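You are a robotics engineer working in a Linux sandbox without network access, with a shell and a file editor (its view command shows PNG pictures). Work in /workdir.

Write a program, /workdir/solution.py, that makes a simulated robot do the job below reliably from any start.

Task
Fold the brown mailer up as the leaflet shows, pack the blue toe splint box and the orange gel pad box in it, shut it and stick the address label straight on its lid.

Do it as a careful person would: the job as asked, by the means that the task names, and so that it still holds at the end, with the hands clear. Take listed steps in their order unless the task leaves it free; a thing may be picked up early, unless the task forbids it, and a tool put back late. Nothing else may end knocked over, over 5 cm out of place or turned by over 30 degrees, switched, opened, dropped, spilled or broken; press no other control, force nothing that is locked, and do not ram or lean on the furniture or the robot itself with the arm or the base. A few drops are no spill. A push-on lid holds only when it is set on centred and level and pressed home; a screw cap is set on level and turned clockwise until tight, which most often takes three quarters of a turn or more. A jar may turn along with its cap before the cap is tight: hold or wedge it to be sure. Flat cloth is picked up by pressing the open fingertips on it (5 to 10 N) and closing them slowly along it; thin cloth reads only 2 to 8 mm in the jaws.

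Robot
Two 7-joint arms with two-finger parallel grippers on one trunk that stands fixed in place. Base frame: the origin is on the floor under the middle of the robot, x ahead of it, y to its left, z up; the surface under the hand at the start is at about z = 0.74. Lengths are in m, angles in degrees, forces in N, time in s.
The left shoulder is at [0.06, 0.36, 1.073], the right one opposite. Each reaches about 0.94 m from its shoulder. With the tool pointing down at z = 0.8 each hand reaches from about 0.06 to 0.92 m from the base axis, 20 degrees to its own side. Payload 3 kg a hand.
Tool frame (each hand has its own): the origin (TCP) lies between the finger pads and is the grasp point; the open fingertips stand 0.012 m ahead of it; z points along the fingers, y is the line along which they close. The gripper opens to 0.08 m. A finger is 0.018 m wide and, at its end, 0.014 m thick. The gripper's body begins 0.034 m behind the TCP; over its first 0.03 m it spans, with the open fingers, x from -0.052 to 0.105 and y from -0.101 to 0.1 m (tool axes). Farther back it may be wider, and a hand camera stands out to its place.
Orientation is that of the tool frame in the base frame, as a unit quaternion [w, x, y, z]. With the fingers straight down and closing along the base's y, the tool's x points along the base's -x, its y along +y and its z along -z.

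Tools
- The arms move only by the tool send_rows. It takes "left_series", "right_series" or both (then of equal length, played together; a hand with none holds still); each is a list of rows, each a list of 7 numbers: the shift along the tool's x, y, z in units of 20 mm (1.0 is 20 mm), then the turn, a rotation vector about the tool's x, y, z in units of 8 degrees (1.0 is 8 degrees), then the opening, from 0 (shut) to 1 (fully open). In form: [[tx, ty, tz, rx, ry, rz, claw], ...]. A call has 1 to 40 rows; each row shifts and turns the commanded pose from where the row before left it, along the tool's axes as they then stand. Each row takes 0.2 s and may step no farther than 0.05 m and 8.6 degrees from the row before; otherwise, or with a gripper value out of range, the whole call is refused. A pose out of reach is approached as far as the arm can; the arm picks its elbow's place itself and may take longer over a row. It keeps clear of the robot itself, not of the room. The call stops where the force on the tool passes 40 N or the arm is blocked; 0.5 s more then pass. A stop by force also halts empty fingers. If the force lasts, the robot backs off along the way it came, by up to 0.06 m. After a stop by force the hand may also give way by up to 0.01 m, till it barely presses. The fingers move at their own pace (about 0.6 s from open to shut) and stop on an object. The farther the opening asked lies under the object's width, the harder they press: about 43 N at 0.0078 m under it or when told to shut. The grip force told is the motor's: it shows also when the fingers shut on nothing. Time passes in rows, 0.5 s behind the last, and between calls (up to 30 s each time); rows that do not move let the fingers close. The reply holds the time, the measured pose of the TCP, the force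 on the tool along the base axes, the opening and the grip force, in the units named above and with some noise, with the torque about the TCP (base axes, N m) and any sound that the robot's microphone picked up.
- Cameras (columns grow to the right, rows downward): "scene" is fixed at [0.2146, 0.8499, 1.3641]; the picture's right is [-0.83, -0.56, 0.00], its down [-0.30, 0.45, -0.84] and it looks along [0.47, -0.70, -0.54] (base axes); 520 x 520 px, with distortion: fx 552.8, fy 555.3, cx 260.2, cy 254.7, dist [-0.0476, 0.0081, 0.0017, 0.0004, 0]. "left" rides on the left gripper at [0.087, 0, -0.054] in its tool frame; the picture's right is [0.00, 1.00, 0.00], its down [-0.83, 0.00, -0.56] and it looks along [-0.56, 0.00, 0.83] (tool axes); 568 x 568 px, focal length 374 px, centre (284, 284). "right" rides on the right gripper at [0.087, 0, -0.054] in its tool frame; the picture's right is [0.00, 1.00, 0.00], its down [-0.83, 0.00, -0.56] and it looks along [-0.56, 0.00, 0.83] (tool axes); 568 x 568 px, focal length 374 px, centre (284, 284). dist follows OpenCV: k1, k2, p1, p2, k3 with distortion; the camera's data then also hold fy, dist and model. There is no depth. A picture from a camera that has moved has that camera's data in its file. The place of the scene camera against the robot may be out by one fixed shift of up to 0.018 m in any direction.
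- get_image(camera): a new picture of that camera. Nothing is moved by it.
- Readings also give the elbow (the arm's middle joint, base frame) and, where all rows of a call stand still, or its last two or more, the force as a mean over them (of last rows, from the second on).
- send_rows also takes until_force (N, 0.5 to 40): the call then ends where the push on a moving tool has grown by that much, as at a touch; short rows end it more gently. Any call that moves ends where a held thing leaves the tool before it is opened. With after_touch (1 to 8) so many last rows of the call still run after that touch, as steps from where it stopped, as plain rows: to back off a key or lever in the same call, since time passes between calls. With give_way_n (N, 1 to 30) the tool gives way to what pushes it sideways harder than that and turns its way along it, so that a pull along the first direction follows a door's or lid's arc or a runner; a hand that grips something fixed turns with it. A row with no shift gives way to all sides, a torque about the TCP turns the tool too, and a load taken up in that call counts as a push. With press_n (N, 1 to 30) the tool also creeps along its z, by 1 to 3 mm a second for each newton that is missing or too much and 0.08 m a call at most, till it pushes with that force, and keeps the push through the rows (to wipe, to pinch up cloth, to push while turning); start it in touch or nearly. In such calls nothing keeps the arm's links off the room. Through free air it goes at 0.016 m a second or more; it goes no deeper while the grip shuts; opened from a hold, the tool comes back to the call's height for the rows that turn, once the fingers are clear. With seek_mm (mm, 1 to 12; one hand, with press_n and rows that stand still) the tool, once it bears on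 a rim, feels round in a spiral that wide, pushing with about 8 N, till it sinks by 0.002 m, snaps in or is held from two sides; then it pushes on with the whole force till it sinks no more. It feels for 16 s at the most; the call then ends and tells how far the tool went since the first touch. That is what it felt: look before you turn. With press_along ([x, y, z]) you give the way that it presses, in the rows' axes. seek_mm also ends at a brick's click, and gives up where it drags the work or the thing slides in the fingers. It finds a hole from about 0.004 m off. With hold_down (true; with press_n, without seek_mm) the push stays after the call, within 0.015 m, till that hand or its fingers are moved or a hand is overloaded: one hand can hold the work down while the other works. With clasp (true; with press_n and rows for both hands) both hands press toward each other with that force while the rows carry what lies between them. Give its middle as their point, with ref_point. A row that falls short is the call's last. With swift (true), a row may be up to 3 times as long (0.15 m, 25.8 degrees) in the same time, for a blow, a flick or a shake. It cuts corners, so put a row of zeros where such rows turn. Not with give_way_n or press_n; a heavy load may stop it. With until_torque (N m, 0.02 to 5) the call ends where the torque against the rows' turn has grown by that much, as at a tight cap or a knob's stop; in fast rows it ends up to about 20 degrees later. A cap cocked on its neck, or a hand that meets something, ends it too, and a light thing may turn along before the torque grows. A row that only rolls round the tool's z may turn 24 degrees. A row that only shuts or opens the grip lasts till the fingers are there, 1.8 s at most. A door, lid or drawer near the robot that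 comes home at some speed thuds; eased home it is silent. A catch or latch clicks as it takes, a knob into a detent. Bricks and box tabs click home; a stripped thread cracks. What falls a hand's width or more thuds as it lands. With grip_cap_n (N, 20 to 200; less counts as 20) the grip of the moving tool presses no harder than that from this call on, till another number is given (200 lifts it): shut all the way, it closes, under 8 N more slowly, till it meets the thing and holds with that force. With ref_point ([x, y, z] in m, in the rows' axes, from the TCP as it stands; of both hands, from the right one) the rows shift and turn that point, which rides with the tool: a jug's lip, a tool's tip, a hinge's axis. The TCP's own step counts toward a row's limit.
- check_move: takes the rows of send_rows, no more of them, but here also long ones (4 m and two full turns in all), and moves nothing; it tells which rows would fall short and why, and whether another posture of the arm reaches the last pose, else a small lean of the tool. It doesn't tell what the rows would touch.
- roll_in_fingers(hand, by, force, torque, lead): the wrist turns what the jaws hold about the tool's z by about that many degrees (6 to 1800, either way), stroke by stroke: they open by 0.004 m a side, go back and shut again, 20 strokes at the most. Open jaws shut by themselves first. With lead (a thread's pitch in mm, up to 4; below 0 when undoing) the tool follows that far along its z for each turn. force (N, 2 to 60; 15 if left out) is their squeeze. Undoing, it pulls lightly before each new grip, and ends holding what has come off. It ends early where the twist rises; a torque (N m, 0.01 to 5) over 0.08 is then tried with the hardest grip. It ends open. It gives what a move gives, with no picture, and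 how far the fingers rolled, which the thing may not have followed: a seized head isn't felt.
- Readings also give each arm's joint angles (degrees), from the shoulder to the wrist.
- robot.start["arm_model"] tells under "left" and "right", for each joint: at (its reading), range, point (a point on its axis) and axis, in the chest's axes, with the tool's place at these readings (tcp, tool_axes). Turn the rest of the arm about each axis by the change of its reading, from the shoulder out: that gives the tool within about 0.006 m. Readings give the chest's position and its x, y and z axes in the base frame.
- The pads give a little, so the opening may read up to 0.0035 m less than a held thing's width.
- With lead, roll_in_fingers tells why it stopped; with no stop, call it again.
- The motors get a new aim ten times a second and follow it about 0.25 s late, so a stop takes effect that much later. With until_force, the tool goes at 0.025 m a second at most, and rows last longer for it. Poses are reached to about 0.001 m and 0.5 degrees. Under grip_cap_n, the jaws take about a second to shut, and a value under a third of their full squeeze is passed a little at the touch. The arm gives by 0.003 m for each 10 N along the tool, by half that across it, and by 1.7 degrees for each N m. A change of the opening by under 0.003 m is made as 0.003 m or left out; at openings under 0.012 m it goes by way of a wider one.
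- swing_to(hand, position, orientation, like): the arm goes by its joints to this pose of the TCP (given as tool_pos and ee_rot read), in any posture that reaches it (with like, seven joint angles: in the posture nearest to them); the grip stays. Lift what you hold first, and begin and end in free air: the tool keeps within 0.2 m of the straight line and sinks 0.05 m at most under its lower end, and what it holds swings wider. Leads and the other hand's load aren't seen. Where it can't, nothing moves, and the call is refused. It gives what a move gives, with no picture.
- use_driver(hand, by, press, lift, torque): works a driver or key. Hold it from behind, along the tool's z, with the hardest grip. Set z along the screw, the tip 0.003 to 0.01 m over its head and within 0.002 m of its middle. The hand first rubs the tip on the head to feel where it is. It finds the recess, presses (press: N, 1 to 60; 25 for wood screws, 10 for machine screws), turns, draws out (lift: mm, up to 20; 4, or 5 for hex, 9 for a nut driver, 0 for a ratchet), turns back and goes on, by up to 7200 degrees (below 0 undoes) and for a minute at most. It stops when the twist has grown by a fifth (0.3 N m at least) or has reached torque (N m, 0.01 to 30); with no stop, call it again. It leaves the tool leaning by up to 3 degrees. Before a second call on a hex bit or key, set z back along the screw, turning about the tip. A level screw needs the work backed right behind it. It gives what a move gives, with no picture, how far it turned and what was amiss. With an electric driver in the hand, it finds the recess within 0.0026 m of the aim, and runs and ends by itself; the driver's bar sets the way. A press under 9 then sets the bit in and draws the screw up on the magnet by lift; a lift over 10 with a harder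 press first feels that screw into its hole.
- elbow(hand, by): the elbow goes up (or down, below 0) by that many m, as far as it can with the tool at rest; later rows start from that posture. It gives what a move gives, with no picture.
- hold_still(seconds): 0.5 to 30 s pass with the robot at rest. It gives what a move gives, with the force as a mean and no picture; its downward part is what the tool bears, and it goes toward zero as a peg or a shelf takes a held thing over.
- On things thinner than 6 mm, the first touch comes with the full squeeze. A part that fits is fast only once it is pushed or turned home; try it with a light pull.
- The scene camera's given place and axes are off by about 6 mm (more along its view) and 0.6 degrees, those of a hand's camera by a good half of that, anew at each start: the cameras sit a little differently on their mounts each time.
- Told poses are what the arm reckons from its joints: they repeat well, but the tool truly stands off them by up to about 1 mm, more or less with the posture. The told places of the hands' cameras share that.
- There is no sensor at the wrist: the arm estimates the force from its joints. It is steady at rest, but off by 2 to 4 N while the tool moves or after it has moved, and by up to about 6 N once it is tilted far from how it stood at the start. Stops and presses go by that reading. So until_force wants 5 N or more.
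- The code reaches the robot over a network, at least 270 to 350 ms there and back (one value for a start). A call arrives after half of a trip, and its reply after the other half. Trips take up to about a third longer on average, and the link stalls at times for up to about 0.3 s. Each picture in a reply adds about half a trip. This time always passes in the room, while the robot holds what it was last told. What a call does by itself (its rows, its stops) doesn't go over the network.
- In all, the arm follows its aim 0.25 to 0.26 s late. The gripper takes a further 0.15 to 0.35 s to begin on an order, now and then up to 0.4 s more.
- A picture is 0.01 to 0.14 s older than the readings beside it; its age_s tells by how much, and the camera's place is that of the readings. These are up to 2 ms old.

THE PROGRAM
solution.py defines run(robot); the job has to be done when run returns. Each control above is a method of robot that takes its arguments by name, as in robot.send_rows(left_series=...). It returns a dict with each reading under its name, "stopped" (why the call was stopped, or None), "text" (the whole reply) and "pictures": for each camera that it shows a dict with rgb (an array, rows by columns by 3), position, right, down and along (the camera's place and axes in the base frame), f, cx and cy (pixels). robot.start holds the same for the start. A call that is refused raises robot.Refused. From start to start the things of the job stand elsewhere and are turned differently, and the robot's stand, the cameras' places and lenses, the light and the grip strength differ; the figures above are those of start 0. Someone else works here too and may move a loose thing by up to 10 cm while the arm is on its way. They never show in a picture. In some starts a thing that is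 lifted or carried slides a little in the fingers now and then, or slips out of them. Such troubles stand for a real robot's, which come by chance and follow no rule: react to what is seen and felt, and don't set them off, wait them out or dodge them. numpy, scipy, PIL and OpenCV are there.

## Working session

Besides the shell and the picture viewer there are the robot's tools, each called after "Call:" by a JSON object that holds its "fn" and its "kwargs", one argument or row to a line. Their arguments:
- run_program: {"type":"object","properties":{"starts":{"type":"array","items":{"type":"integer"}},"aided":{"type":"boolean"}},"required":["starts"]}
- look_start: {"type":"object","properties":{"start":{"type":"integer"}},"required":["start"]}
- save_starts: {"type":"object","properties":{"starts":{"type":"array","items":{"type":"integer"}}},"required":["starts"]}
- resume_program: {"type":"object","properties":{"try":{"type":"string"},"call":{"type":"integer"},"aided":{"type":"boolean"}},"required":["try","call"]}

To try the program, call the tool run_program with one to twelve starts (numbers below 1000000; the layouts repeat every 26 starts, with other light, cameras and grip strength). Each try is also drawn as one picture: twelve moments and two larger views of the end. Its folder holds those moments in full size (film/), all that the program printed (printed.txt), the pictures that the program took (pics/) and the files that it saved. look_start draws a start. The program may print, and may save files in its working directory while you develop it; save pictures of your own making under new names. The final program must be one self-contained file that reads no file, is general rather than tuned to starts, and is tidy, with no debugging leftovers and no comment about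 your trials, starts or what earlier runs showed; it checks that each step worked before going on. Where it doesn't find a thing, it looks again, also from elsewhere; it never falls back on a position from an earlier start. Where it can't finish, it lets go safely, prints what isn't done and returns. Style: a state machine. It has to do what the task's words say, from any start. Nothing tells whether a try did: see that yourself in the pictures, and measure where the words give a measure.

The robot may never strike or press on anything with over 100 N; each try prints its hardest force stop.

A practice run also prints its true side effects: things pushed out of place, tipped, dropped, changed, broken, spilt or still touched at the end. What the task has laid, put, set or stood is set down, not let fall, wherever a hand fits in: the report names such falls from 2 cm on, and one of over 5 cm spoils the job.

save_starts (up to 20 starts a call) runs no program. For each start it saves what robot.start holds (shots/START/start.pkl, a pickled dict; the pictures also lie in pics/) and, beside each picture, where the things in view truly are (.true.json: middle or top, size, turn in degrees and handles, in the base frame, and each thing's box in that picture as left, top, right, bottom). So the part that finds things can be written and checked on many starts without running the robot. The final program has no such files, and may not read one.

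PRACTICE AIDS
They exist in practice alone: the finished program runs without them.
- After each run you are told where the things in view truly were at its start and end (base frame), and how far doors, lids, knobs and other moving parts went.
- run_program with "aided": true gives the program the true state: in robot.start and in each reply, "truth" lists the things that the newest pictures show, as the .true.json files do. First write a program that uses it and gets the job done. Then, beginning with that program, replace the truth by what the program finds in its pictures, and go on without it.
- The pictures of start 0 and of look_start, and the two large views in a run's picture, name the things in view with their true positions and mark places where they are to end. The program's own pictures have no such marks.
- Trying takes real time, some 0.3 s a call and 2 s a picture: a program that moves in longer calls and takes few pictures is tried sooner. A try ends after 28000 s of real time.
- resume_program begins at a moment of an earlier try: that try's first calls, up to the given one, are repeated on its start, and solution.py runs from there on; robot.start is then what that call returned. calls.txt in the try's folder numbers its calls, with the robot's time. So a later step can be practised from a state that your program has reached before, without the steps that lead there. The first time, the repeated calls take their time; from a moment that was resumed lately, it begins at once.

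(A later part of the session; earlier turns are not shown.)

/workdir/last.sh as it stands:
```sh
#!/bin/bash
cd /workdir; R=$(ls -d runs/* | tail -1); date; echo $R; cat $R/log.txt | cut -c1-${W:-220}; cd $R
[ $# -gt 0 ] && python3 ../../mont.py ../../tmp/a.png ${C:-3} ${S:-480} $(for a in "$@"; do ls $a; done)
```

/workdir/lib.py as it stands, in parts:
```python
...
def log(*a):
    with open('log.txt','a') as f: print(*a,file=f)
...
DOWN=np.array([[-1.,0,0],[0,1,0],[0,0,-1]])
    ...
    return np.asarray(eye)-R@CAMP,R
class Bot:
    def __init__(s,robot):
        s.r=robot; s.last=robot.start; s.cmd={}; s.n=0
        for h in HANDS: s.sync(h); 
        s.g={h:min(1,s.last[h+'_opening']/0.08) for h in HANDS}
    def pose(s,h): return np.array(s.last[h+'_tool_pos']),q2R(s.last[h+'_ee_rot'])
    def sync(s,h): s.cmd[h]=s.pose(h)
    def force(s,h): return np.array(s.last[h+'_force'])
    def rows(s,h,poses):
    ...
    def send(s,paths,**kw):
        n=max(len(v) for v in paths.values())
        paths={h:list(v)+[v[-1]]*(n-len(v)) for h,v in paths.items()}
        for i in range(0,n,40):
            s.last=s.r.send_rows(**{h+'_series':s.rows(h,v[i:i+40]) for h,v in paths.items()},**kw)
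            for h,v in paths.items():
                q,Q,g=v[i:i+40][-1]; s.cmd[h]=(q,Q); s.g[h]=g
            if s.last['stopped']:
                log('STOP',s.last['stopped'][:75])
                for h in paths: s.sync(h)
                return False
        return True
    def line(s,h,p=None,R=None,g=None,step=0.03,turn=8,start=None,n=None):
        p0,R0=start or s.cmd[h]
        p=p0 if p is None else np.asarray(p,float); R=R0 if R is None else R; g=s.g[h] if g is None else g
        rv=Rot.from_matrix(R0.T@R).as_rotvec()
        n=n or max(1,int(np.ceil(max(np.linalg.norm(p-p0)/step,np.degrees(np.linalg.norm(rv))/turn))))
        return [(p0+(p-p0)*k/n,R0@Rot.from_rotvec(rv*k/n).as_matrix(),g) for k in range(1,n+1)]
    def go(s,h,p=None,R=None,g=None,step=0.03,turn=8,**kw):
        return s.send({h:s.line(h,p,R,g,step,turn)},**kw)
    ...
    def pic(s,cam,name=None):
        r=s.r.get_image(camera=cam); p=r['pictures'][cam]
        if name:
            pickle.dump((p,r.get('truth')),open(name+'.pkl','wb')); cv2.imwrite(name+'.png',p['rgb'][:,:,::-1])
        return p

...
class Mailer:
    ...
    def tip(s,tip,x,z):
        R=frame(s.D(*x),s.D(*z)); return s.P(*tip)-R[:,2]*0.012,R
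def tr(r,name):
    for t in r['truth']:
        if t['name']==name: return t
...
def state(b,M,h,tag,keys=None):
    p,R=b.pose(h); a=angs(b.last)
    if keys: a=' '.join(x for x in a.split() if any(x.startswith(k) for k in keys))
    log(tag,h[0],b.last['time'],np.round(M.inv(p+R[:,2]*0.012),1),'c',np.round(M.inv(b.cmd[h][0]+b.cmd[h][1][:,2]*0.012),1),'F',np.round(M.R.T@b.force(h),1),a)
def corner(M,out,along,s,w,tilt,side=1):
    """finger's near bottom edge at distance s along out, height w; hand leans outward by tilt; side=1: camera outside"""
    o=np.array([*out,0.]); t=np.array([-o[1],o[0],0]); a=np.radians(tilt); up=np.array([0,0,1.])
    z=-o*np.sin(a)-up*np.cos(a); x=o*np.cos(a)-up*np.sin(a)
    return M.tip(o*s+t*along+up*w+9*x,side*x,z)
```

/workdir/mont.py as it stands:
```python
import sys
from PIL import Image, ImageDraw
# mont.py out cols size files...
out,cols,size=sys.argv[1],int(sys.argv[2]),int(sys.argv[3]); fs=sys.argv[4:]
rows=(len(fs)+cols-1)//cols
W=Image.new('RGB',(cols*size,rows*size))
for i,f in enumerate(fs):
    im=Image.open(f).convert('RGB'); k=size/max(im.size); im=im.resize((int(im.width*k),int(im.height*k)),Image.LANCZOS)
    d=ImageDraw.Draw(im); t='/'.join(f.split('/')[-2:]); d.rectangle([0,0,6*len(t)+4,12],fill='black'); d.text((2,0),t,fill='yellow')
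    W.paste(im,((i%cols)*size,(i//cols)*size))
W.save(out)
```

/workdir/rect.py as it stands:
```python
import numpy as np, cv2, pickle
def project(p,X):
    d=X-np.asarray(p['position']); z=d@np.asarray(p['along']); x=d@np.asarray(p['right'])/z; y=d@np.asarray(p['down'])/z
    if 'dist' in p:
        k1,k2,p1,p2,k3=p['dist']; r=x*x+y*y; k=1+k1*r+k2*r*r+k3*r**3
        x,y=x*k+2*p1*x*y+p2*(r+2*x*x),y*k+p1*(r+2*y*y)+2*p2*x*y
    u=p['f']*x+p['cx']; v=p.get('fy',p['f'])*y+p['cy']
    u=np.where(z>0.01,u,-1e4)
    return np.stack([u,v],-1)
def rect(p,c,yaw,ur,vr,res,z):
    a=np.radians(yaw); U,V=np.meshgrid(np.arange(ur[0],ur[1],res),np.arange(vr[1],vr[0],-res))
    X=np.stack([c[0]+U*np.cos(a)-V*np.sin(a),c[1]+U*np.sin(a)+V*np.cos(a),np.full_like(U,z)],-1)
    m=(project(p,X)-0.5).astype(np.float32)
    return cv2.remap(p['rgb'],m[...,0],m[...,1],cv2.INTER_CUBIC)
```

```bash
cd /workdir; C=5 S=380 ./last.sh 'p??.png'
```

```text
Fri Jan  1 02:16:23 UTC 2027
runs/008_start9
press l 5.6 [-0.4 30.   3.3] c [-0. 30.  0.] F [-0.8  0.4  7.6] M[0.536, y-81 fW=0 RoutW=0 RWtop=-0
drag l 9.3 [-1.  31.7  3.3] c [-0. 30.  0.] F [-1.9  3.5  9.2] M[0.45, y-85 fW=0 RinW=0 RoutW=0 RWtop=0
drag l 10.8 [-1.  29.6 39.8] c [-0. 30. 40.] F [-0.4  1.9  0.1] M[0.449, y-85 fW=0 RinW=0 RoutW=0 RWtop=0
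press l 18.0 [-60.   29.9   5.7] c [-60.  30.   9.] F [-3.1 -0.6  9. ] M[0.449, y-85 fW=0 RinW=0 RoutW=0 RWtop=0
STOP stopped in row 4 (right hand): the force on the tool passed its limit at 40
down r 19.4 [245.9 -34.9   4.7] c [245.9 -34.9   4.7] F [-0.2 -0.1 -0.6] M[0.449, y-85 fW=0 RinW=0 RoutW=0 RWtop=0
STOP stopped in row 4 (right hand): the force on the tool passed its limit at 60
lift r 21.4 [244.8 -34.2   4.9] c [244.8 -34.2   4.9] F [ 0.1  0.2 -0.7] M[0.449, y-85 fW=0 RinW=0 RoutW=0 RWtop=0
STOP stopped in row 3 (right hand): the force on the tool passed its limit at 65
lift r 22.8 [239.5 -34.5   4.6] c [239.5 -34.5   4.6] F [ 0.1  0.4 -1.1] M[0.45, y-85 fW=0 RinW=0 RoutW=0 RWtop=0
lift r 24.3 [220.  -35.1   5.2] c [219.8 -35.    5.5] F [ 0.2 -0.9 -0.7] M[0.45, y-85 fW=0 RinW=0 RoutW=0 RWtop=0
lift r 25.5 [218.1 -35.4  14.9] c [217.8 -35.   15.5] F [ 0.1 -0.7 -0.7] M[0.45, y-85 fW=0 RinW=0 RoutW=0 RWtop=0
lift r 27.5 [211.  -35.2  30.8] c [210.8 -35.   30.5] F [ 0.3 -0.7 -0.4] M[0.45, y-85 fW=0 RinW=0 RoutW=0 RWtop=0
lift r 29.1 [196.2 -35.3  50.4] c [195.8 -35.   50.5] F [-0.6 -1.  -0.2] M[0.45, y-85 fW=0 RinW=0 RoutW=0 RWtop=0
lift r 30.8 [173.2 -35.1  70.9] c [172.8 -35.   70.5] F [ 0.1 -0.4 -0.4] M[0.45, y-85 fW=0 RinW=0 RoutW=0 RWtop=0
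lift r 33.2 [142.9 -35.3  85.9] c [142.8 -35.   85.5] F [-0.4 -0.7 -0.3] M[0.45, y-85 fW=0 RinW=0 RoutW=0 RWtop=0
lift r 34.9 [113.3 -35.3  85.3] c [112.8 -35.   85.5] F [-1.  -0.  -0.5] M[0.45, y-85 fW=0 RinW=0 RoutW=0 RWtop=0
lift r 36.6 [ 88.5 -34.4  85.7] c [ 87.8 -35.   85.5] F [ 0.4 -0.7 -1.1] M[0.45, y-85 fW=0 RinW=0 RoutW=0 RWtop=0
off r 39.4 [138.3 -35.4  86.1] c [137.8 -35.   85.5] F [-0.1  0.1 -1.4] M[0.45, y-85 fW=0 RinW=0 RoutW=0 RWtop=0
off r 41.7 [238.4 -35.5  85.4] c [237.8 -35.   85.5] F [-1.7 -0.2 -1.6] M[0.45, y-85 fW=0 RinW=0 RoutW=0 RWtop=0
wait r 45.6 [238.4 -35.5  85.3] c [237.8 -35.   85.5] F [-1.7 -0.2 -1.5] M[0.45, y-85 fW=0 RinW=0 RoutW=0 RWtop=0
wait r 49.5 [238.4 -35.5  85.3] c [237.8 -35.   85.5] F [-1.7 -0.2 -1.5] M[0.45, y-85 fW=0 RinW=0 RoutW=-0 RWtop=0
```

View /workdir/tmp/a.png

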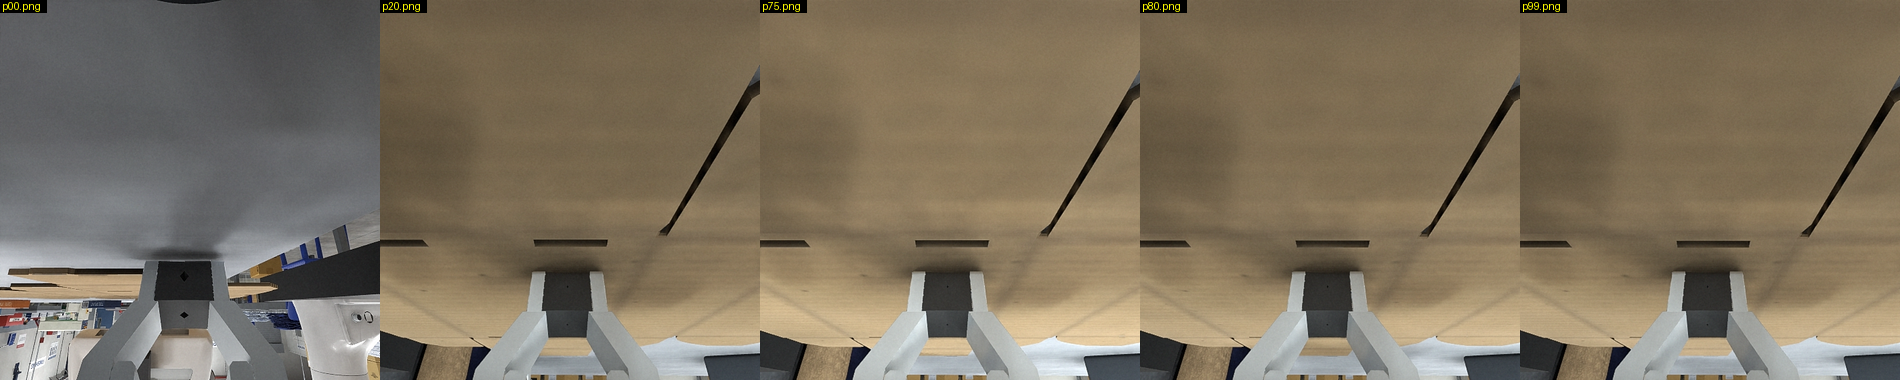

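```bash
cd /workdir; python3 - <<'E'
s=open('lib.py').read()
s=s.replace("""                for h in paths: s.sync(h)
                return False""","""                for h in paths: s.sync(h)
                if 'until_force' not in kw or 'limit' in s.last['stopped']: raise Halt(s.last['stopped'])
                return False
        if 'press_n' in kw:
            for h in paths: s.sync(h)""")
s=s.replace("class Bot:","class Halt(Exception): pass\nclass Bot:")
open('lib.py','w').write(s)
E
cat > solution.py <<'E'
import sys,os,time; sys.path.insert(0,'/workdir')
from lib import *
def run(robot):
    b=Bot(robot); M=Mailer([0.536,0.162],-81)
    K=['Rin','Rout','RW','fW']
    def st(h,tag,k=K): state(b,M,h,tag,k); log('   ',tr(b.last,'brown mailer')['centre'],tr(b.last,'brown mailer')['yaw']) if 'drag' in tag else 0
    L=lambda *t: M.tip(t,(0,-1,0),(0,0,-1))
    b.send({'left':b.line('left',*L(0,30,60),1,step=0.045),'right':b.line('right',[0.45,-0.25,0.95],DOWN,0,step=0.045)})
    for it in range(4):
        b.go('left',*L(0,30,7),step=0.012)
        b.send({'left':b.line('left',n=4)},press_n=8); st('left','press')
        M=Mailer([0.415,0.05],-90)
        b.go('left',*L(0,30,3),step=0.012,turn=2,press_n=8); st('left','drag')
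        b.go('left',*L(0,30,30),step=0.02); st('left','drag')
        m=tr(b.last,'brown mailer'); M=Mailer(m['centre'],m['yaw'])
        if abs(M.c[0]-0.415)<0.004 and abs(M.yaw+90)<2: break
    L=lambda *t: M.tip(t,(-1,0,0),(0.3,0,-1)); R=lambda *t: corner(M,(1,0),-35,*t)
    b.send({'left':b.line('left',*L(-60,30,40),0,step=0.045),'right':b.line('right',*R(240,60,30),0,step=0.045)})
    b.send({'left':b.line('left',*L(-60,30,9),0,step=0.015),'right':b.line('right',*R(240,20,30),0,step=0.015)})
    b.send({'left':b.line('left',n=6)},press_n=10,hold_down=True); st('left','press')
    if not b.go('right',*R(235,-10,30),step=0.004,until_force=8): return
    for u,w,a in ((212,-10,30),(212,0,30),(212,10,30),(210,20,30),(203,35,30),(188,55,30),(165,75,30),(135,90,30),(105,90,30),(80,90,30)):
        b.go('right',*R(u,w,a),step=0.008,turn=4); st('right','lift')
    b.pic('scene','p80')
    b.go('right',*R(130,90,30),step=0.008); st('right','off')
    b.go('right',*R(230,90,30),step=0.015); st('right','off')
    for i in range(2):
        b.last=robot.hold_still(seconds=3); st('right','wait')
    b.pic('right','p99')
E
```

```text
(no output)
```

Call:
{"fn": "run_program", "kwargs": {
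  "starts": [9],
  "aided": true
}}

```text
start 9: the program ran to its end; ended at 38 s after 21 calls; force stops 0; side effects: parcel is still touched; picture: runs/009_start9/film.png
truly, at the start (base frame, m): brown mailer middle [0.536, 0.162, 0.741], turned -81.0 degrees; blue toe splint box middle [0.604, 0.457, 0.749], turned 46.0 degrees; brown mailer inside top [0.54, 0.163, 0.743], turned -81.0 degrees; orange gel pad box middle [0.804, 0.395, 0.748], turned 15.0 degrees; address label middle [0.719, -0.194, 0.815], turned -58.0 degrees; brown mailer left inner wall middle [0.507, 0.351, 0.741], turned to 0.0 degrees (shut 90.0, open 0.0); brown mailer left wall top middle [0.512, 0.318, 0.741], turned to 0.0 degrees (shut 90.0, open 0.0); brown mailer left outer wall middle [0.517, 0.285, 0.741], turned to -0.0 degrees (shut 90.0, open 0.0); brown mailer left back ear middle [0.603, 0.289, 0.741], turned to 0.0 degrees (shut 90.0, open 0.0); brown mailer left front ear middle [0.434, 0.263, 0.741], turned to -0.0 degrees (shut 90.0, open 0.0); brown mailer right inner wall middle [0.565, -0.027, 0.741], turned to 0.0 degrees (shut 90.0, open 0.0); brown mailer right wall top middle [0.56, 0.006, 0.741], turned to 0.0 degrees (shut 90.0, open 0.0); brown mailer right outer wall middle [0.555, 0.04, 0.741], turned to -0.0 degrees (shut 90.0, open 0.0); brown mailer right back ear middle [0.638, 0.062, 0.741], turned to 0.0 degrees (shut 90.0, open 0.0); brown mailer left lid wing middle [0.691, 0.292, 0.741], turned to 0.0 degrees (shut 90.0, open 0.0); label feeder middle [0.755, -0.172, 0.777], turned -58.0 degrees
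truly, at the end (base frame, m): brown mailer middle [0.418, 0.049, 0.741], turned -89.0 degrees; blue toe splint box middle [0.604, 0.457, 0.749], turned 46.0 degrees; brown mailer inside top [0.422, 0.049, 0.743], turned -89.0 degrees; orange gel pad box middle [0.804, 0.395, 0.748], turned 15.0 degrees; address label middle [0.719, -0.194, 0.815], turned -58.0 degrees; brown mailer left outer wall middle [0.416, 0.173, 0.742], turned to 0.0 degrees (shut 90.0, open 0.0); brown mailer right inner wall middle [0.422, -0.142, 0.742], turned to 0.0 degrees (shut 90.0, open 0.0); brown mailer left back ear middle [0.502, 0.165, 0.742], turned to 0.1 degrees (shut 90.0, open 0.0); brown mailer back wall middle [0.505, 0.05, 0.741], turned to -0.0 degrees (shut 90.0, open 0.0); brown mailer left wall top middle [0.415, 0.207, 0.742], turned to 0.0 degrees (shut 90.0, open 0.0); brown mailer right wall top middle [0.421, -0.109, 0.742], turned to 0.0 degrees (shut 90.0, open 0.0); brown mailer left front ear middle [0.33, 0.162, 0.742], turned to 0.0 degrees (shut 90.0, open 0.0); brown mailer front wall middle [0.332, 0.047, 0.742], turned to 0.0 degrees (shut 90.0, open 0.0); brown mailer left inner wall middle [0.414, 0.24, 0.742], turned to 0.0 degrees (shut 90.0, open 0.0); brown mailer right outer wall middle [0.421, -0.075, 0.742], turned to 0.0 degrees (shut 90.0, open 0.0); brown mailer right front ear middle [0.335, -0.068, 0.742], turned to 0.0 degrees (shut 90.0, open 0.0)
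truly, parts that move: brown mailer left inner wall turns from 90 (shut) to 0 (open) degrees: 0 at the start, 0 to 0 on the way, 0 at the end; brown mailer left wall top turns from 90 (shut) to 0 (open) degrees: 0 at the start, 0 to 0 on the way, 0 at the end; brown mailer left outer wall turns from 90 (shut) to 0 (open) degrees: -0 at the start, -0 to -0 on the way, 0 at the end; brown mailer left back ear turns from 90 (shut) to 0 (open) degrees: 0 at the start, 0 to 0.1 on the way, 0.1 at the end; brown mailer left front ear turns from 90 (shut) to 0 (open) degrees: -0 at the start, -0 to -0 on the way, 0 at the end; brown mailer right inner wall turns from 90 (shut) to 0 (open) degrees: 0 at the start, 0 to 0 on the way, 0 at the end; brown mailer right wall top turns from 90 (shut) to 0 (open) degrees: 0 at the start, 0 to 0 on the way, 0 at the end; brown mailer right outer wall turns from 90 (shut) to 0 (open) degrees: -0 at the start, -0 to -0 on the way, 0 at the end
```

```bash
cd /workdir; C=5 S=380 ./last.sh 'p??.png'
```

```text
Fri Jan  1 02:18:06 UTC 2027
runs/009_start9
press l 6.4 [-0.2 30.   3.2] c [-0.2 30.   3.2] F [0.2 0.7 8.3] fW=0 RoutW=0 RWtop=-0
drag l 10.2 [ 0.8 30.5  3.5] c [ 0.8 30.5  3.5] F [-0.8  4.5  5.6] fW=0 RinW=0 RoutW=0 RWtop=0
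    [0.456, 0.085, 0.741] -85.0
drag l 11.4 [-0.  29.9 27.1] c [-0. 30. 30.] F [1.  2.1 1. ] fW=0 RinW=0 RoutW=0 RWtop=0
    [0.456, 0.085, 0.742] -85.0
press l 15.2 [ 0.4 30.4  3.2] c [ 0.4 30.4  3.2] F [0.2 0.1 7.2] fW=0 RoutW=0 RWtop=0
drag l 17.1 [-0.3 32.   3.2] c [-0.3 32.   3.2] F [-2.6  3.2  9.6] fW=0 RoutW=0 RWtop=0
    [0.425, 0.058, 0.741] -88.0
drag l 18.4 [-0.3 27.7 26.6] c [-0. 30. 30.] F [0.4 1.4 0.4] fW=0 RoutW=0 RWtop=0
    [0.425, 0.058, 0.741] -88.0
press l 21.4 [-0.  27.7  3.3] c [-0.  27.7  3.3] F [-2.7 -0.2  9.4] fW=0 RoutW=0 RWtop=0
drag l 22.5 [-0.2 31.3  3.3] c [-0.2 31.3  3.3] F [-2.1  1.7  9.2] fW=0 RoutW=0 RWtop=0
    [0.42, 0.051, 0.741] -88.0
drag l 23.7 [-0.3 28.1 27.6] c [-0. 30. 30.] F [-1.4  1.6 -0.3] fW=0 RoutW=0 RWtop=0
    [0.42, 0.051, 0.742] -88.0
press l 26.6 [ 0.3 28.7  3.1] c [ 0.3 28.7  3.1] F [-2.   1.4  7. ] fW=0 RoutW=0 RWtop=0
drag l 27.7 [-0.3 31.5  3.3] c [-0.3 31.5  3.3] F [-2.   1.6  8.5] fW=0 RoutW=0 RWtop=0
    [0.418, 0.049, 0.741] -89.0
drag l 29.2 [-0.5 28.5 26.8] c [-0. 30. 30.] F [0.4 1.3 1.1] fW=0 RoutW=0 RWtop=0
    [0.418, 0.049, 0.742] -89.0
press l 36.0 [-60.2  28.5   5.6] c [-60.2  28.5   5.6] F [-3.6  1.   9.1] fW=0 RinW=0 RoutW=0 RWtop=0
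STOP stopped in row 5 (right hand): the force on the tool changed by as much as ls: cannot access 'p??.png': No such file or directory
Traceback (most recent call last):
AttributeError: '_idat' object has no attribute 'fileno'

During handling of the above exception, another exception occurred:

Traceback (most recent call last):
  File "/workdir/runs/009_start9/../../mont.py", line 11, in <module>
    W.save(out)
    ~~~~~~^^^^^
ValueError: cannot write empty image
```

```bash
cd /workdir; sed -i 's/^\[ \$# -gt 0 \] && python3 .*/[ $# -gt 0 ] \&\& python3 ..\/..\/mont.py ..\/..\/tmp\/a.png ${C:-3} ${S:-480} $(for a in "$@"; do ls $a; done) 2>\&1 | tail -1/' last.sh; tail -3 runs/009_start9/calls.txt; python3 - <<'E'
from rect import *
for i in range(13):
    s=pickle.load(open(f'shots/{i}/start.pkl','rb')); o=[]
    for c in ['left','right']:
        p=s['pictures'][c]; y=p['position'][1]
        im=rect(p,[0,y],0,(0.3,0.5),(-0.2,0.2),0.001,0.74).astype(float)
        ok=(im.sum(2)>0)
        g=np.abs(np.diff(cv2.GaussianBlur(im,(0,0),1),axis=1)).sum(2)*ok[:,1:]*np.roll(ok,4,1)[:,1:]*np.roll(ok,-4,1)[:,1:]
        g=np.median(g,0); o.append((c,np.round(s[c+'_tool_pos'],2).tolist(),round(0.3+(g.argmax()+.5)*0.001,3),round(g.max(),1)))
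    print(i,o)
E
```

```text
19 33.9 s send_rows
20 36.0 s send_rows
21 37.9 s send_rows
0 [('left', [0.42, 0.33, 1.05], np.float64(0.397), np.float64(27.3)), ('right', [0.67, -0.15, 1.03], np.float64(0.3), np.float64(0.0))]
1 [('left', [0.46, 0.49, 0.99], np.float64(0.398), np.float64(35.6)), ('right', [0.53, 0.0, 1.05], np.float64(0.436), np.float64(1.4))]
2 [('left', [0.49, 0.42, 0.99], np.float64(0.399), np.float64(38.1)), ('right', [0.65, -0.03, 1.02], np.float64(0.3), np.float64(0.0))]
3 [('left', [0.51, 0.23, 0.98], np.float64(0.444), np.float64(30.1)), ('right', [0.67, -0.16, 1.02], np.float64(0.3), np.float64(0.0))]
4 [('left', [0.49, 0.17, 1.01], np.float64(0.452), np.float64(34.2)), ('right', [0.51, -0.23, 1.01], np.float64(0.446), np.float64(46.5))]
5 [('left', [0.4, 0.34, 1.03], np.float64(0.401), np.float64(45.3)), ('right', [0.53, -0.13, 0.98], np.float64(0.432), np.float64(1.4))]
6 [('left', [0.49, 0.33, 1.03], np.float64(0.396), np.float64(41.6)), ('right', [0.55, -0.18, 1.01], np.float64(0.456), np.float64(0.7))]
7 [('left', [0.56, 0.27, 1.05], np.float64(0.48), np.float64(1.9)), ('right', [0.64, -0.12, 1.01], np.float64(0.3), np.float64(0.0))]
8 [('left', [0.48, 0.37, 1.03], np.float64(0.448), np.float64(52.9)), ('right', [0.6, -0.14, 1.08], np.float64(0.492), np.float64(1.0))]
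9 [('left', [0.51, 0.4, 1.0], np.float64(0.452), np.float64(1.6)), ('right', [0.61, -0.02, 1.06], np.float64(0.3), np.float64(0.0))]
10 [('left', [0.54, 0.39, 1.08], np.float64(0.452), np.float64(34.6)), ('right', [0.41, -0.04, 1.05], np.float64(0.302), np.float64(95.0))]
11 [('left', [0.5, 0.42, 1.03], np.float64(0.402), np.float64(45.7)), ('right', [0.41, -0.05, 1.06], np.float64(0.302), np.float64(121.5))]
12 [('left', [0.49, 0.27, 1.03], np.float64(0.402), np.float64(38.4)), ('right', [0.61, -0.16, 1.06], np.float64(0.3), np.float64(0.0))]
```

```bash
cd /workdir; cat > solution.py <<'E'
import sys,os,time; sys.path.insert(0,'/workdir')
from lib import *
def run(robot):
    b=Bot(robot); m=tr(b.last,'brown mailer'); M=Mailer(m['centre'],m['yaw'])
    K=['Rin','Rout','RW','fW']
    def st(h,tag,k=K): state(b,M,h,tag,k); log('   ',tr(b.last,'brown mailer')['centre'],tr(b.last,'brown mailer')['yaw']) if 'drag' in tag else 0
    L=lambda *t: M.tip(t,(0,-1,0),(0,0,-1))
    b.send({'left':b.line('left',*L(0,70,30),1,step=0.015),'right':b.line('right',*corner(M,(1,0),-35,250,40,30),0,step=0.015)})
    b.go('left',*L(0,70,7),step=0.012)
    b.send({'left':b.line('left',n=4)},press_n=3); st('left','press')
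    b.go('left',*L(0,35,3),step=0.004,turn=2,press_n=3); st('left','drag')
    b.go('left',*L(0,35,30),step=0.02); st('left','drag')
    m=tr(b.last,'brown mailer'); M=Mailer(m['centre'],m['yaw'])
    L=lambda *t: M.tip(t,(-1,0,0),(0.3,0,-1)); R=lambda *t: corner(M,(1,0),-35,*t)
    b.send({'left':b.line('left',*L(-60,35,30),0,step=0.045),'right':b.line('right',*R(240,20,30),0,step=0.045)})
    b.send({'left':b.line('left',*L(-60,35,9),0,step=0.015)})
    b.send({'left':b.line('left',n=6)},press_n=10,hold_down=True); st('left','press')
    if not b.go('right',*R(235,-10,30),step=0.004,until_force=8): return
    for u,w,a in ((212,-10,30),(212,0,30),(212,10,30),(210,20,30),(203,35,30),(188,55,30),(165,75,30),(135,90,30),(105,90,30),(80,90,30)):
        b.go('right',*R(u,w,a),step=0.008,turn=4); st('right','lift')
    b.pic('scene','p80')
    b.go('right',*R(130,90,30),step=0.008); st('right','off')
    b.go('right',*R(230,90,30),step=0.015); st('right','off')
    for i in range(2):
        b.last=robot.hold_still(seconds=3); st('right','wait')
    b.pic('right','p99')
E
```

```text
(no output)
```

Call:
{"fn": "resume_program", "kwargs": {
  "try": "009_start9",
  "call": 21,
  "aided": true
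}}

```text
start 9: the program ran to its end; ended at 87 s after 25 calls; force stops 0; side effects: parcel is still touched; picture: runs/010_start9/film.png
truly, at the start (base frame, m): brown mailer middle [0.536, 0.162, 0.741], turned -81.0 degrees; blue toe splint box middle [0.604, 0.457, 0.749], turned 46.0 degrees; brown mailer inside top [0.54, 0.163, 0.743], turned -81.0 degrees; orange gel pad box middle [0.804, 0.395, 0.748], turned 15.0 degrees; address label middle [0.719, -0.194, 0.815], turned -58.0 degrees; brown mailer left inner wall middle [0.507, 0.351, 0.741], turned to 0.0 degrees (shut 90.0, open 0.0); brown mailer left wall top middle [0.512, 0.318, 0.741], turned to 0.0 degrees (shut 90.0, open 0.0); brown mailer left outer wall middle [0.517, 0.285, 0.741], turned to -0.0 degrees (shut 90.0, open 0.0); brown mailer left back ear middle [0.603, 0.289, 0.741], turned to 0.0 degrees (shut 90.0, open 0.0); brown mailer left front ear middle [0.434, 0.263, 0.741], turned to -0.0 degrees (shut 90.0, open 0.0); brown mailer right inner wall middle [0.565, -0.027, 0.741], turned to 0.0 degrees (shut 90.0, open 0.0); brown mailer right wall top middle [0.56, 0.006, 0.741], turned to 0.0 degrees (shut 90.0, open 0.0); brown mailer right outer wall middle [0.555, 0.04, 0.741], turned to -0.0 degrees (shut 90.0, open 0.0); brown mailer right back ear middle [0.638, 0.062, 0.741], turned to 0.0 degrees (shut 90.0, open 0.0); brown mailer left lid wing middle [0.691, 0.292, 0.741], turned to 0.0 degrees (shut 90.0, open 0.0); label feeder middle [0.755, -0.172, 0.777], turned -58.0 degrees
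truly, at the end (base frame, m): brown mailer middle [0.419, 0.05, 0.741], turned -91.0 degrees; blue toe splint box middle [0.604, 0.457, 0.749], turned 46.0 degrees; orange gel pad box middle [0.804, 0.395, 0.748], turned 15.0 degrees; address label middle [0.719, -0.194, 0.815], turned -58.0 degrees; brown mailer left outer wall middle [0.421, 0.174, 0.742], turned to 0.0 degrees (shut 90.0, open 0.0); brown mailer left back ear middle [0.506, 0.163, 0.742], turned to 0.1 degrees (shut 90.0, open 0.0); brown mailer back wall middle [0.506, 0.048, 0.742], turned to 0.0 degrees (shut 90.0, open 0.0); brown mailer right inner wall middle [0.416, -0.108, 0.815], turned to 1.4 degrees (shut 90.0, open 0.0); brown mailer left wall top middle [0.421, 0.207, 0.742], turned to 0.0 degrees (shut 90.0, open 0.0); brown mailer right wall top middle [0.416, -0.089, 0.788], turned to 8.1 degrees (shut 90.0, open 0.0); brown mailer left front ear middle [0.335, 0.166, 0.742], turned to 0.0 degrees (shut 90.0, open 0.0); brown mailer left inner wall middle [0.422, 0.241, 0.742], turned to 0.0 degrees (shut 90.0, open 0.0); brown mailer front wall middle [0.332, 0.051, 0.742], turned to 0.0 degrees (shut 90.0, open 0.0); brown mailer left lid wing middle [0.594, 0.151, 0.742], turned to 0.0 degrees (shut 90.0, open 0.0); brown mailer lid middle [0.591, 0.047, 0.742], turned to -0.0 degrees (shut 90.0, open 0.0); brown mailer right outer wall middle [0.417, -0.065, 0.763], turned to 45.6 degrees (shut 90.0, open 0.0)
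truly, parts that move: brown mailer left inner wall turns from 90 (shut) to 0 (open) degrees: 0 at the start, 0 to 0 on the way, 0 at the end; brown mailer left wall top turns from 90 (shut) to 0 (open) degrees: 0 at the start, 0 to 0 on the way, 0 at the end; brown mailer left outer wall turns from 90 (shut) to 0 (open) degrees: -0 at the start, -0 to -0 on the way, 0 at the end; brown mailer left back ear turns from 90 (shut) to 0 (open) degrees: 0 at the start, 0 to 0.1 on the way, 0.1 at the end; brown mailer left front ear turns from 90 (shut) to 0 (open) degrees: -0 at the start, -0 to -0 on the way, 0 at the end; brown mailer right inner wall turns from 90 (shut) to 0 (open) degrees: 0 at the start, 0 to 13.2 on the way, 1.4 at the end; brown mailer right wall top turns from 90 (shut) to 0 (open) degrees: 0 at the start, 0 to 18.1 on the way, 8.1 at the end; brown mailer right outer wall turns from 90 (shut) to 0 (open) degrees: -0 at the start, -0 to 93.1 on the way, 45.6 at the end
```

```bash
cd /workdir; C=2 S=500 ./last.sh 'p??.png'
```

```text
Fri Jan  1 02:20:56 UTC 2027
runs/010_start9
press l 44.8 [ 0.7 69.6  3.4] c [ 0.7 69.6  3.4] F [-0.3  0.9  3.4] fW=0 RinW=0 RoutW=0 RWtop=0
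drag l 47.5 [-1.2 34.5  3.4] c [-1.2 34.5  3.4] F [-0.1  2.5  2.4] fW=0 RinW=0 RoutW=0 RWtop=0
    [0.418, 0.048, 0.741] -91.0
drag l 48.7 [-0.3 35.4 29.2] c [ 0. 35. 30.] F [0.2 1.5 1.2] fW=0 RinW=0 RoutW=0 RWtop=0
    [0.418, 0.048, 0.741] -91.0
press l 55.3 [-58.7  34.7   5.6] c [-58.7  34.7   5.6] F [-0.7 -0.5 10.3] fW=0 RinW=0 RoutW=0 RWtop=0
lift r 59.3 [221.  -36.1 -14.2] c [219.8 -35.  -14.5] F [ 1.9  0.1 -0.3] fW=0 RinW=0.3 RoutW=1.8 RWtop=0.5
lift r 60.6 [220.2 -35.9  -3.9] c [219.8 -35.   -4.5] F [ 1.3  0.2 -0.5] fW=0 RinW=2 RoutW=4.6 RWtop=2.4
lift r 61.9 [220.2 -35.5   5.7] c [219.8 -35.    5.5] F [ 0.6 -0.3 -0.6] fW=0 RinW=3 RoutW=6.9 RWtop=3.5
lift r 63.2 [218.9 -36.   15.1] c [217.8 -35.   15.5] F [1.4 0.  0. ] fW=0 RinW=4.6 RoutW=9.1 RWtop=5.2
lift r 64.7 [212.  -36.   30.4] c [210.8 -35.   30.5] F [ 0.6  0.  -0.6] fW=0 RinW=7.4 RoutW=14.2 RWtop=8.2
lift r 66.3 [197.2 -36.2  51.4] c [195.8 -35.   50.5] F [ 2.6 -1.5  0.9] fW=0 RinW=13.2 RoutW=20 RWtop=14.1
lift r 68.0 [173.5 -35.3  71.1] c [172.8 -35.   70.5] F [ 0.1 -0.6 -0.9] fW=0 RinW=8.5 RoutW=35 RWtop=18.1
lift r 69.8 [143.7 -36.1  85.9] c [142.8 -35.   85.5] F [-0.3 -0.  -1.9] fW=0 RinW=6.5 RoutW=56.3 RWtop=15.5
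lift r 71.5 [113.3 -36.   85.7] c [112.8 -35.   85.5] F [-0.1  0.2 -1.6] fW=0 RinW=4.6 RoutW=76.9 RWtop=13.2
lift r 73.2 [ 88.7 -35.5  85.4] c [ 87.8 -35.   85.5] F [-0.7 -0.3 -0.2] fW=0 RinW=4.2 RoutW=93.1 RWtop=12.6
off r 76.0 [139.3 -36.   85.7] c [137.8 -35.   85.5] F [-0.2  0.5 -0.4] fW=0 RinW=2.4 RoutW=62.6 RWtop=9.6
off r 78.2 [239.1 -35.7  85.3] c [237.8 -35.   85.5] F [-0.7 -0.1 -1.5] fW=0 RinW=1.4 RoutW=45.6 RWtop=8.1
wait r 82.1 [238.5 -36.   85.6] c [237.8 -35.   85.5] F [-0.7 -0.3 -1.4] fW=0 RinW=1.4 RoutW=45.6 RWtop=8.1
wait r 86.0 [238.5 -36.   85.6] c [237.8 -35.   85.5] F [-0.6 -0.3 -1.4] fW=0 RinW=1.4 RoutW=45.6 RWtop=8.1
```

```bash
cd /workdir; cat > solution.py <<'E'
import sys,os,time; sys.path.insert(0,'/workdir')
from lib import *
def run(robot):
    b=Bot(robot); m=tr(b.last,'brown mailer'); M=Mailer(m['centre'],m['yaw'])
    K=['Rin','Rout','RW','M','t']
    def st(h,tag,k=K): state(b,M,h,tag,k)
    b.send({'left':b.line('left',n=3)},press_n=10,hold_down=True)
    def P(th,r=48):
        a=np.radians(th); return corner(M,(1,0),0,93.2+r*np.cos(a)+1.5*np.sin(a),1.5+r*np.sin(a)-1.5*np.cos(a),min(30,max(0,(170-th)*0.6)))
    def arc(a,c,rs=None):
        n=max(1,int(abs(c-a)/8)); b.send({'right':[(*P(t),0) for t in np.linspace(a,c,n+1)[1:]]})
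    b.go('right',*corner(M,(1,0),0,225,60,30),step=0.015)
    b.go('right',*corner(M,(1,0),0,170,45,30),step=0.015); st('right','in')
    b.go('right',*P(80),step=0.01); st('right','80')
    cur=80
    for th,hold in ((93,8),(120,0),(135,0),(150,0),(165,0),(175,0),(175,10)):
        arc(cur,th); st('right','at%d'%th)
        if hold: b.last=robot.hold_still(seconds=hold); st('right','held')
        arc(th,85); cur=85
        b.go('right',*corner(M,(1,0),0,165,45,30),step=0.015); st('right','off')
        b.go('right',*P(85),step=0.015)
    b.go('right',*corner(M,(1,0),0,165,45,30),step=0.015); st('right','off')
    b.last=robot.hold_still(seconds=15); st('right','waited')
E
```

```text
(no output)
```

Call:
{"fn": "resume_program", "kwargs": {
  "try": "010_start9",
  "call": 44,
  "aided": true
}}

```text
start 9: the program crashed; ended at 122 s after 18 calls; force stops 1, the hardest at 50 N; side effects: parcel right side is still touched; parcel right inner is still touched; picture: runs/011_start9/film.png
truly, at the start (base frame, m): brown mailer middle [0.536, 0.162, 0.741], turned -81.0 degrees; blue toe splint box middle [0.604, 0.457, 0.749], turned 46.0 degrees; brown mailer inside top [0.54, 0.163, 0.743], turned -81.0 degrees; orange gel pad box middle [0.804, 0.395, 0.748], turned 15.0 degrees; address label middle [0.719, -0.194, 0.815], turned -58.0 degrees; brown mailer left inner wall middle [0.507, 0.351, 0.741], turned to 0.0 degrees (shut 90.0, open 0.0); brown mailer left wall top middle [0.512, 0.318, 0.741], turned to 0.0 degrees (shut 90.0, open 0.0); brown mailer left outer wall middle [0.517, 0.285, 0.741], turned to -0.0 degrees (shut 90.0, open 0.0); brown mailer left back ear middle [0.603, 0.289, 0.741], turned to 0.0 degrees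 (shut 90.0, open 0.0); brown mailer left front ear middle [0.434, 0.263, 0.741], turned to -0.0 degrees (shut 90.0, open 0.0); brown mailer right inner wall middle [0.565, -0.027, 0.741], turned to 0.0 degrees (shut 90.0, open 0.0); brown mailer right wall top middle [0.56, 0.006, 0.741], turned to 0.0 degrees (shut 90.0, open 0.0); brown mailer right outer wall middle [0.555, 0.04, 0.741], turned to -0.0 degrees (shut 90.0, open 0.0); brown mailer right back ear middle [0.638, 0.062, 0.741], turned to 0.0 degrees (shut 90.0, open 0.0); brown mailer left lid wing middle [0.691, 0.292, 0.741], turned to 0.0 degrees (shut 90.0, open 0.0); label feeder middle [0.755, -0.172, 0.777], turned -58.0 degrees
truly, at the end (base frame, m): brown mailer middle [0.418, 0.054, 0.741], turned -91.0 degrees; blue toe splint box middle [0.604, 0.457, 0.749], turned 46.0 degrees; orange gel pad box middle [0.804, 0.395, 0.748], turned 15.0 degrees; address label middle [0.719, -0.194, 0.815], turned -58.0 degrees; brown mailer right outer wall middle [0.417, -0.016, 0.762], turned to 138.8 degrees (shut 90.0, open 0.0); brown mailer right wall top middle [0.417, 0.007, 0.785], turned to -48.0 degrees (shut 90.0, open 0.0); brown mailer right inner wall middle [0.417, 0.002, 0.818], turned to -10.0 degrees (shut 90.0, open 0.0); brown mailer left outer wall middle [0.422, 0.178, 0.742], turned to 0.0 degrees (shut 90.0, open 0.0); brown mailer back wall middle [0.506, 0.052, 0.741], turned to -0.0 degrees (shut 90.0, open 0.0); brown mailer left back ear middle [0.507, 0.167, 0.742], turned to 0.1 degrees (shut 90.0, open 0.0); brown mailer right back ear middle [0.501, -0.063, 0.742], turned to 0.1 degrees (shut 90.0, open 0.0); brown mailer right front ear middle [0.33, -0.059, 0.741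], turned to 0.0 degrees (shut 90.0, open 0.0); brown mailer front wall middle [0.332, 0.056, 0.741], turned to -1.5 degrees (shut 90.0, open 0.0); brown mailer left lid wing middle [0.594, 0.154, 0.742], turned to 0.0 degrees (shut 90.0, open 0.0); brown mailer lid middle [0.591, 0.049, 0.742], turned to 0.0 degrees (shut 90.0, open 0.0); brown mailer right lid wing middle [0.589, -0.055, 0.742], turned to 0.0 degrees (shut 90.0, open 0.0)
truly, parts that move: brown mailer left inner wall turns from 90 (shut) to 0 (open) degrees: 0 at the start, 0 to 0 on the way, 0 at the end; brown mailer left wall top turns from 90 (shut) to 0 (open) degrees: 0 at the start, 0 to 0 on the way, 0 at the end; brown mailer left outer wall turns from 90 (shut) to 0 (open) degrees: -0 at the start, -0 to -0 on the way, 0 at the end; brown mailer left back ear turns from 90 (shut) to 0 (open) degrees: 0 at the start, 0 to 0.1 on the way, 0.1 at the end; brown mailer left front ear turns from 90 (shut) to 0 (open) degrees: -0 at the start, -0 to -0 on the way, 0 at the end; brown mailer right inner wall turns from 90 (shut) to 0 (open) degrees: 0 at the start, -13.8 to 13.2 on the way, -10 at the end; brown mailer right wall top turns from 90 (shut) to 0 (open) degrees: 0 at the start, -48.2 to 18.1 on the way, -48 at the end; brown mailer right outer wall turns from 90 (shut) to 0 (open) degrees: -0 at the start, -0 to 138.9 on the way, 138.8 at the end
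Traceback (most recent call last):
  File "solution.py", line 17, in run
    arc(cur,th); st('right','at%d'%th)
    ~~~^^^^^^^^
  File "solution.py", line 11, in arc
    n=max(1,int(abs(c-a)/8)); b.send({'right':[(*P(t),0) for t in np.linspace(a,c,n+1)[1:]]})
                              ~~~~~~^^^^^^^^^^^^^^^^^^^^^^^^^^^^^^^^^^^^^^^^^^^^^^^^^^^^^^^^^
  File "/workdir/lib.py", line 45, in send
    if 'until_force' not in kw or 'limit' in s.last['stopped']: raise Halt(s.last['stopped'])
                                                                ^^^^^^^^^^^^^^^^^^^^^^^^^^^^^
lib.Halt: stopped in row 8 (left hand): the force on the tool passed its limit at 50 N (the readings are from after the stop); the commanded pose is now the measured one
```

```bash
cd /workdir; ./last.sh; tail -3 runs/010_start9/calls.txt
```

```text
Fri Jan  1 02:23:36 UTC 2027
runs/011_start9
in r 86.9 [178.1   0.2  40. ] c [177.8   0.   40.5] F [ 0.  -1.3 -0.5] M[0.419, t0 RinW=1.4 RoutW=45.6 RWtop=8.1
80 r 89.2 [111.8  -0.5  43.4] c [110.8   0.   44. ] F [ 2.7 -1.  -0.2] M[0.419, t0 RinW=-5.9 RoutW=79.4 RWtop=-1.8
at93 r 90.2 [101.7   0.7  44.6] c [100.   0.  45.] F [ 2.6 -0.1 -0.6] M[0.419, t0 RinW=-9.6 RoutW=92 RWtop=-13.1
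held r 99.1 [101.5   0.5  45. ] c [100.   0.  45.] F [ 2.5 -0.7 -0.4] M[0.419, t0 RinW=-9.5 RoutW=92.1 RWtop=-13.1
off r 102.2 [173.1   0.4  40. ] c [172.8   0.   40.5] F [ 0.  -0.9 -1.1] M[0.419, t0 RinW=-0.2 RoutW=51.1 RWtop=-0.2
at120 r 105.7 [80.3  0.7 39.6] c [78.3  0.  39.3] F [3.3 0.3 0.6] M[0.418, t0 RinW=-13.8 RoutW=118.5 RWtop=-39
off r 109.3 [173.2   0.2  39.6] c [172.8   0.   40.5] F [-0.4 -0.2 -0.6] M[0.418, t0 RinW=-0.3 RoutW=57.7 RWtop=-14.5
at135 r 113.4 [69.3  0.2 33.3] c [68.7  0.  33.3] F [ 1.9 -1.   2.7] M[0.418, t0 RinW=-12.2 RoutW=134.3 RWtop=-48.2
off r 117.3 [173.6  -0.3  39.5] c [172.8   0.   40.5] F [-0.5 -0.8 -0.4] M[0.418, t0 RinW=-0.6 RoutW=65.4 RWtop=-19.7
STOP stopped in row 8 (left hand): the force on the tool passed its limit at 50 
44 82.1 s hold_still
45 86.0 s hold_still
46 86.3 s get_image
```

```bash
cd /workdir; cat > solution.py <<'E'
import sys,os,time; sys.path.insert(0,'/workdir')
from lib import *
def run(robot):
    b=Bot(robot); m=tr(b.last,'brown mailer'); M=Mailer(m['centre'],m['yaw'])
    K=['fW','M','t','RfE','LfE']
    def st(h,tag,k=K): state(b,M,h,tag,k)
    L=lambda *t: M.tip(t,(-1,0,0),(0.5,0,-1)); R=lambda *t: corner(M,(0,-1),65,*t)
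    b.send({'left':b.line('left',*L(-78,30,20),0,step=0.015),'right':b.line('right',*corner(M,(1,0),-35,250,80,30),0,step=0.015)})
    b.send({'left':b.line('left',*L(-78,30,11),0,step=0.015),'right':b.line('right',*R(140,60,30),0,step=0.03)})
    b.send({'left':b.line('left',n=4)},press_n=12,hold_down=True); st('left','press')
    def P(th,r=50):
        a=np.radians(th); return R(56.5+r*np.cos(a)+1.5*np.sin(a),1.5+r*np.sin(a)-1.5*np.cos(a),min(30,max(0,(170-th)*0.6)))
    def arc(a,c,rs=None):
        n=max(1,int(abs(c-a)/8)); b.send({'right':[(*P(t),0) for t in np.linspace(a,c,n+1)[1:]]})
    b.go('right',*R(140,-15,30),step=0.015); b.go('right',*P(-12),step=0.01)
    cur=-12
    for th,hold,back in ((30,0,0),(60,0,10),(90,0,30),(130,0,50),(160,0,60),(175,0,60),(175,0,60),(175,20,60)):
        arc(cur,th); st('right','at%d'%th)
        if hold: b.last=robot.hold_still(seconds=hold); st('right','held')
        arc(th,back); cur=back; st('right','off')
    b.last=robot.hold_still(seconds=20); st('right','waited')
    b.pic('right','p00')
E
```

```text
(no output)
```

Call:
{"fn": "resume_program", "kwargs": {
  "try": "009_start9",
  "call": 21,
  "aided": true
}}

```text
start 9: the program ran to its end; ended at 142 s after 24 calls; force stops 0; side effects: parcel is still touched; picture: runs/012_start9/film.png
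truly, at the start (base frame, m): brown mailer middle [0.536, 0.162, 0.741], turned -81.0 degrees; blue toe splint box middle [0.604, 0.457, 0.749], turned 46.0 degrees; brown mailer inside top [0.54, 0.163, 0.743], turned -81.0 degrees; orange gel pad box middle [0.804, 0.395, 0.748], turned 15.0 degrees; address label middle [0.719, -0.194, 0.815], turned -58.0 degrees; brown mailer left inner wall middle [0.507, 0.351, 0.741], turned to 0.0 degrees (shut 90.0, open 0.0); brown mailer left wall top middle [0.512, 0.318, 0.741], turned to 0.0 degrees (shut 90.0, open 0.0); brown mailer left outer wall middle [0.517, 0.285, 0.741], turned to -0.0 degrees (shut 90.0, open 0.0); brown mailer left back ear middle [0.603, 0.289, 0.741], turned to 0.0 degrees (shut 90.0, open 0.0); brown mailer left front ear middle [0.434, 0.263, 0.741], turned to -0.0 degrees (shut 90.0, open 0.0); brown mailer right inner wall middle [0.565, -0.027, 0.741], turned to 0.0 degrees (shut 90.0, open 0.0); brown mailer right wall top middle [0.56, 0.006, 0.741], turned to 0.0 degrees (shut 90.0, open 0.0); brown mailer right outer wall middle [0.555, 0.04, 0.741], turned to -0.0 degrees (shut 90.0, open 0.0); brown mailer right back ear middle [0.638, 0.062, 0.741], turned to 0.0 degrees (shut 90.0, open 0.0); brown mailer left lid wing middle [0.691, 0.292, 0.741], turned to 0.0 degrees (shut 90.0, open 0.0); label feeder middle [0.755, -0.172, 0.777], turned -58.0 degrees
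truly, at the end (base frame, m): brown mailer middle [0.419, 0.047, 0.741], turned -89.0 degrees; blue toe splint box middle [0.604, 0.457, 0.749], turned 46.0 degrees; brown mailer inside top [0.423, 0.047, 0.743], turned -89.0 degrees; orange gel pad box middle [0.804, 0.395, 0.748], turned 15.0 degrees; address label middle [0.719, -0.194, 0.815], turned -58.0 degrees; brown mailer left outer wall middle [0.416, 0.171, 0.742], turned to 0.0 degrees (shut 90.0, open 0.0); brown mailer left back ear middle [0.502, 0.163, 0.742], turned to 0.1 degrees (shut 90.0, open 0.0); brown mailer right front ear middle [0.336, -0.07, 0.741], turned to 0.0 degrees (shut 90.0, open 0.0); brown mailer front wall middle [0.332, 0.045, 0.741], turned to -0.9 degrees (shut 90.0, open 0.0); brown mailer back wall middle [0.506, 0.049, 0.741], turned to 0.0 degrees (shut 90.0, open 0.0); brown mailer left front ear middle [0.331, 0.16, 0.741], turned to 0.0 degrees (shut 90.0, open 0.0); brown mailer right outer wall middle [0.422, -0.077, 0.742], turned to -0.0 degrees (shut 90.0, open 0.0); brown mailer left lid wing middle [0.59, 0.155, 0.742], turned to 0.0 degrees (shut 90.0, open 0.0); brown mailer right wall top middle [0.422, -0.111, 0.741], turned to -0.0 degrees (shut 90.0, open 0.0); brown mailer lid middle [0.591, 0.051, 0.741], turned to -0.0 degrees (shut 90.0, open 0.0); brown mailer right inner wall middle [0.423, -0.144, 0.741], turned to 0.0 degrees (shut 90.0, open 0.0)
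truly, parts that move: brown mailer left inner wall turns from 90 (shut) to 0 (open) degrees: 0 at the start, 0 to 0 on the way, 0 at the end; brown mailer left wall top turns from 90 (shut) to 0 (open) degrees: 0 at the start, 0 to 0 on the way, 0 at the end; brown mailer left outer wall turns from 90 (shut) to 0 (open) degrees: -0 at the start, -0 to -0 on the way, 0 at the end; brown mailer left back ear turns from 90 (shut) to 0 (open) degrees: 0 at the start, 0 to 0.1 on the way, 0.1 at the end; brown mailer left front ear turns from 90 (shut) to 0 (open) degrees: -0 at the start, -0 to -0 on the way, 0 at the end; brown mailer right inner wall turns from 90 (shut) to 0 (open) degrees: 0 at the start, 0 to 0 on the way, 0 at the end; brown mailer right wall top turns from 90 (shut) to 0 (open) degrees: 0 at the start, 0 to 0 on the way, -0 at the end; brown mailer right outer wall turns from 90 (shut) to 0 (open) degrees: -0 at the start, -0 to -0 on the way, -0 at the end
```

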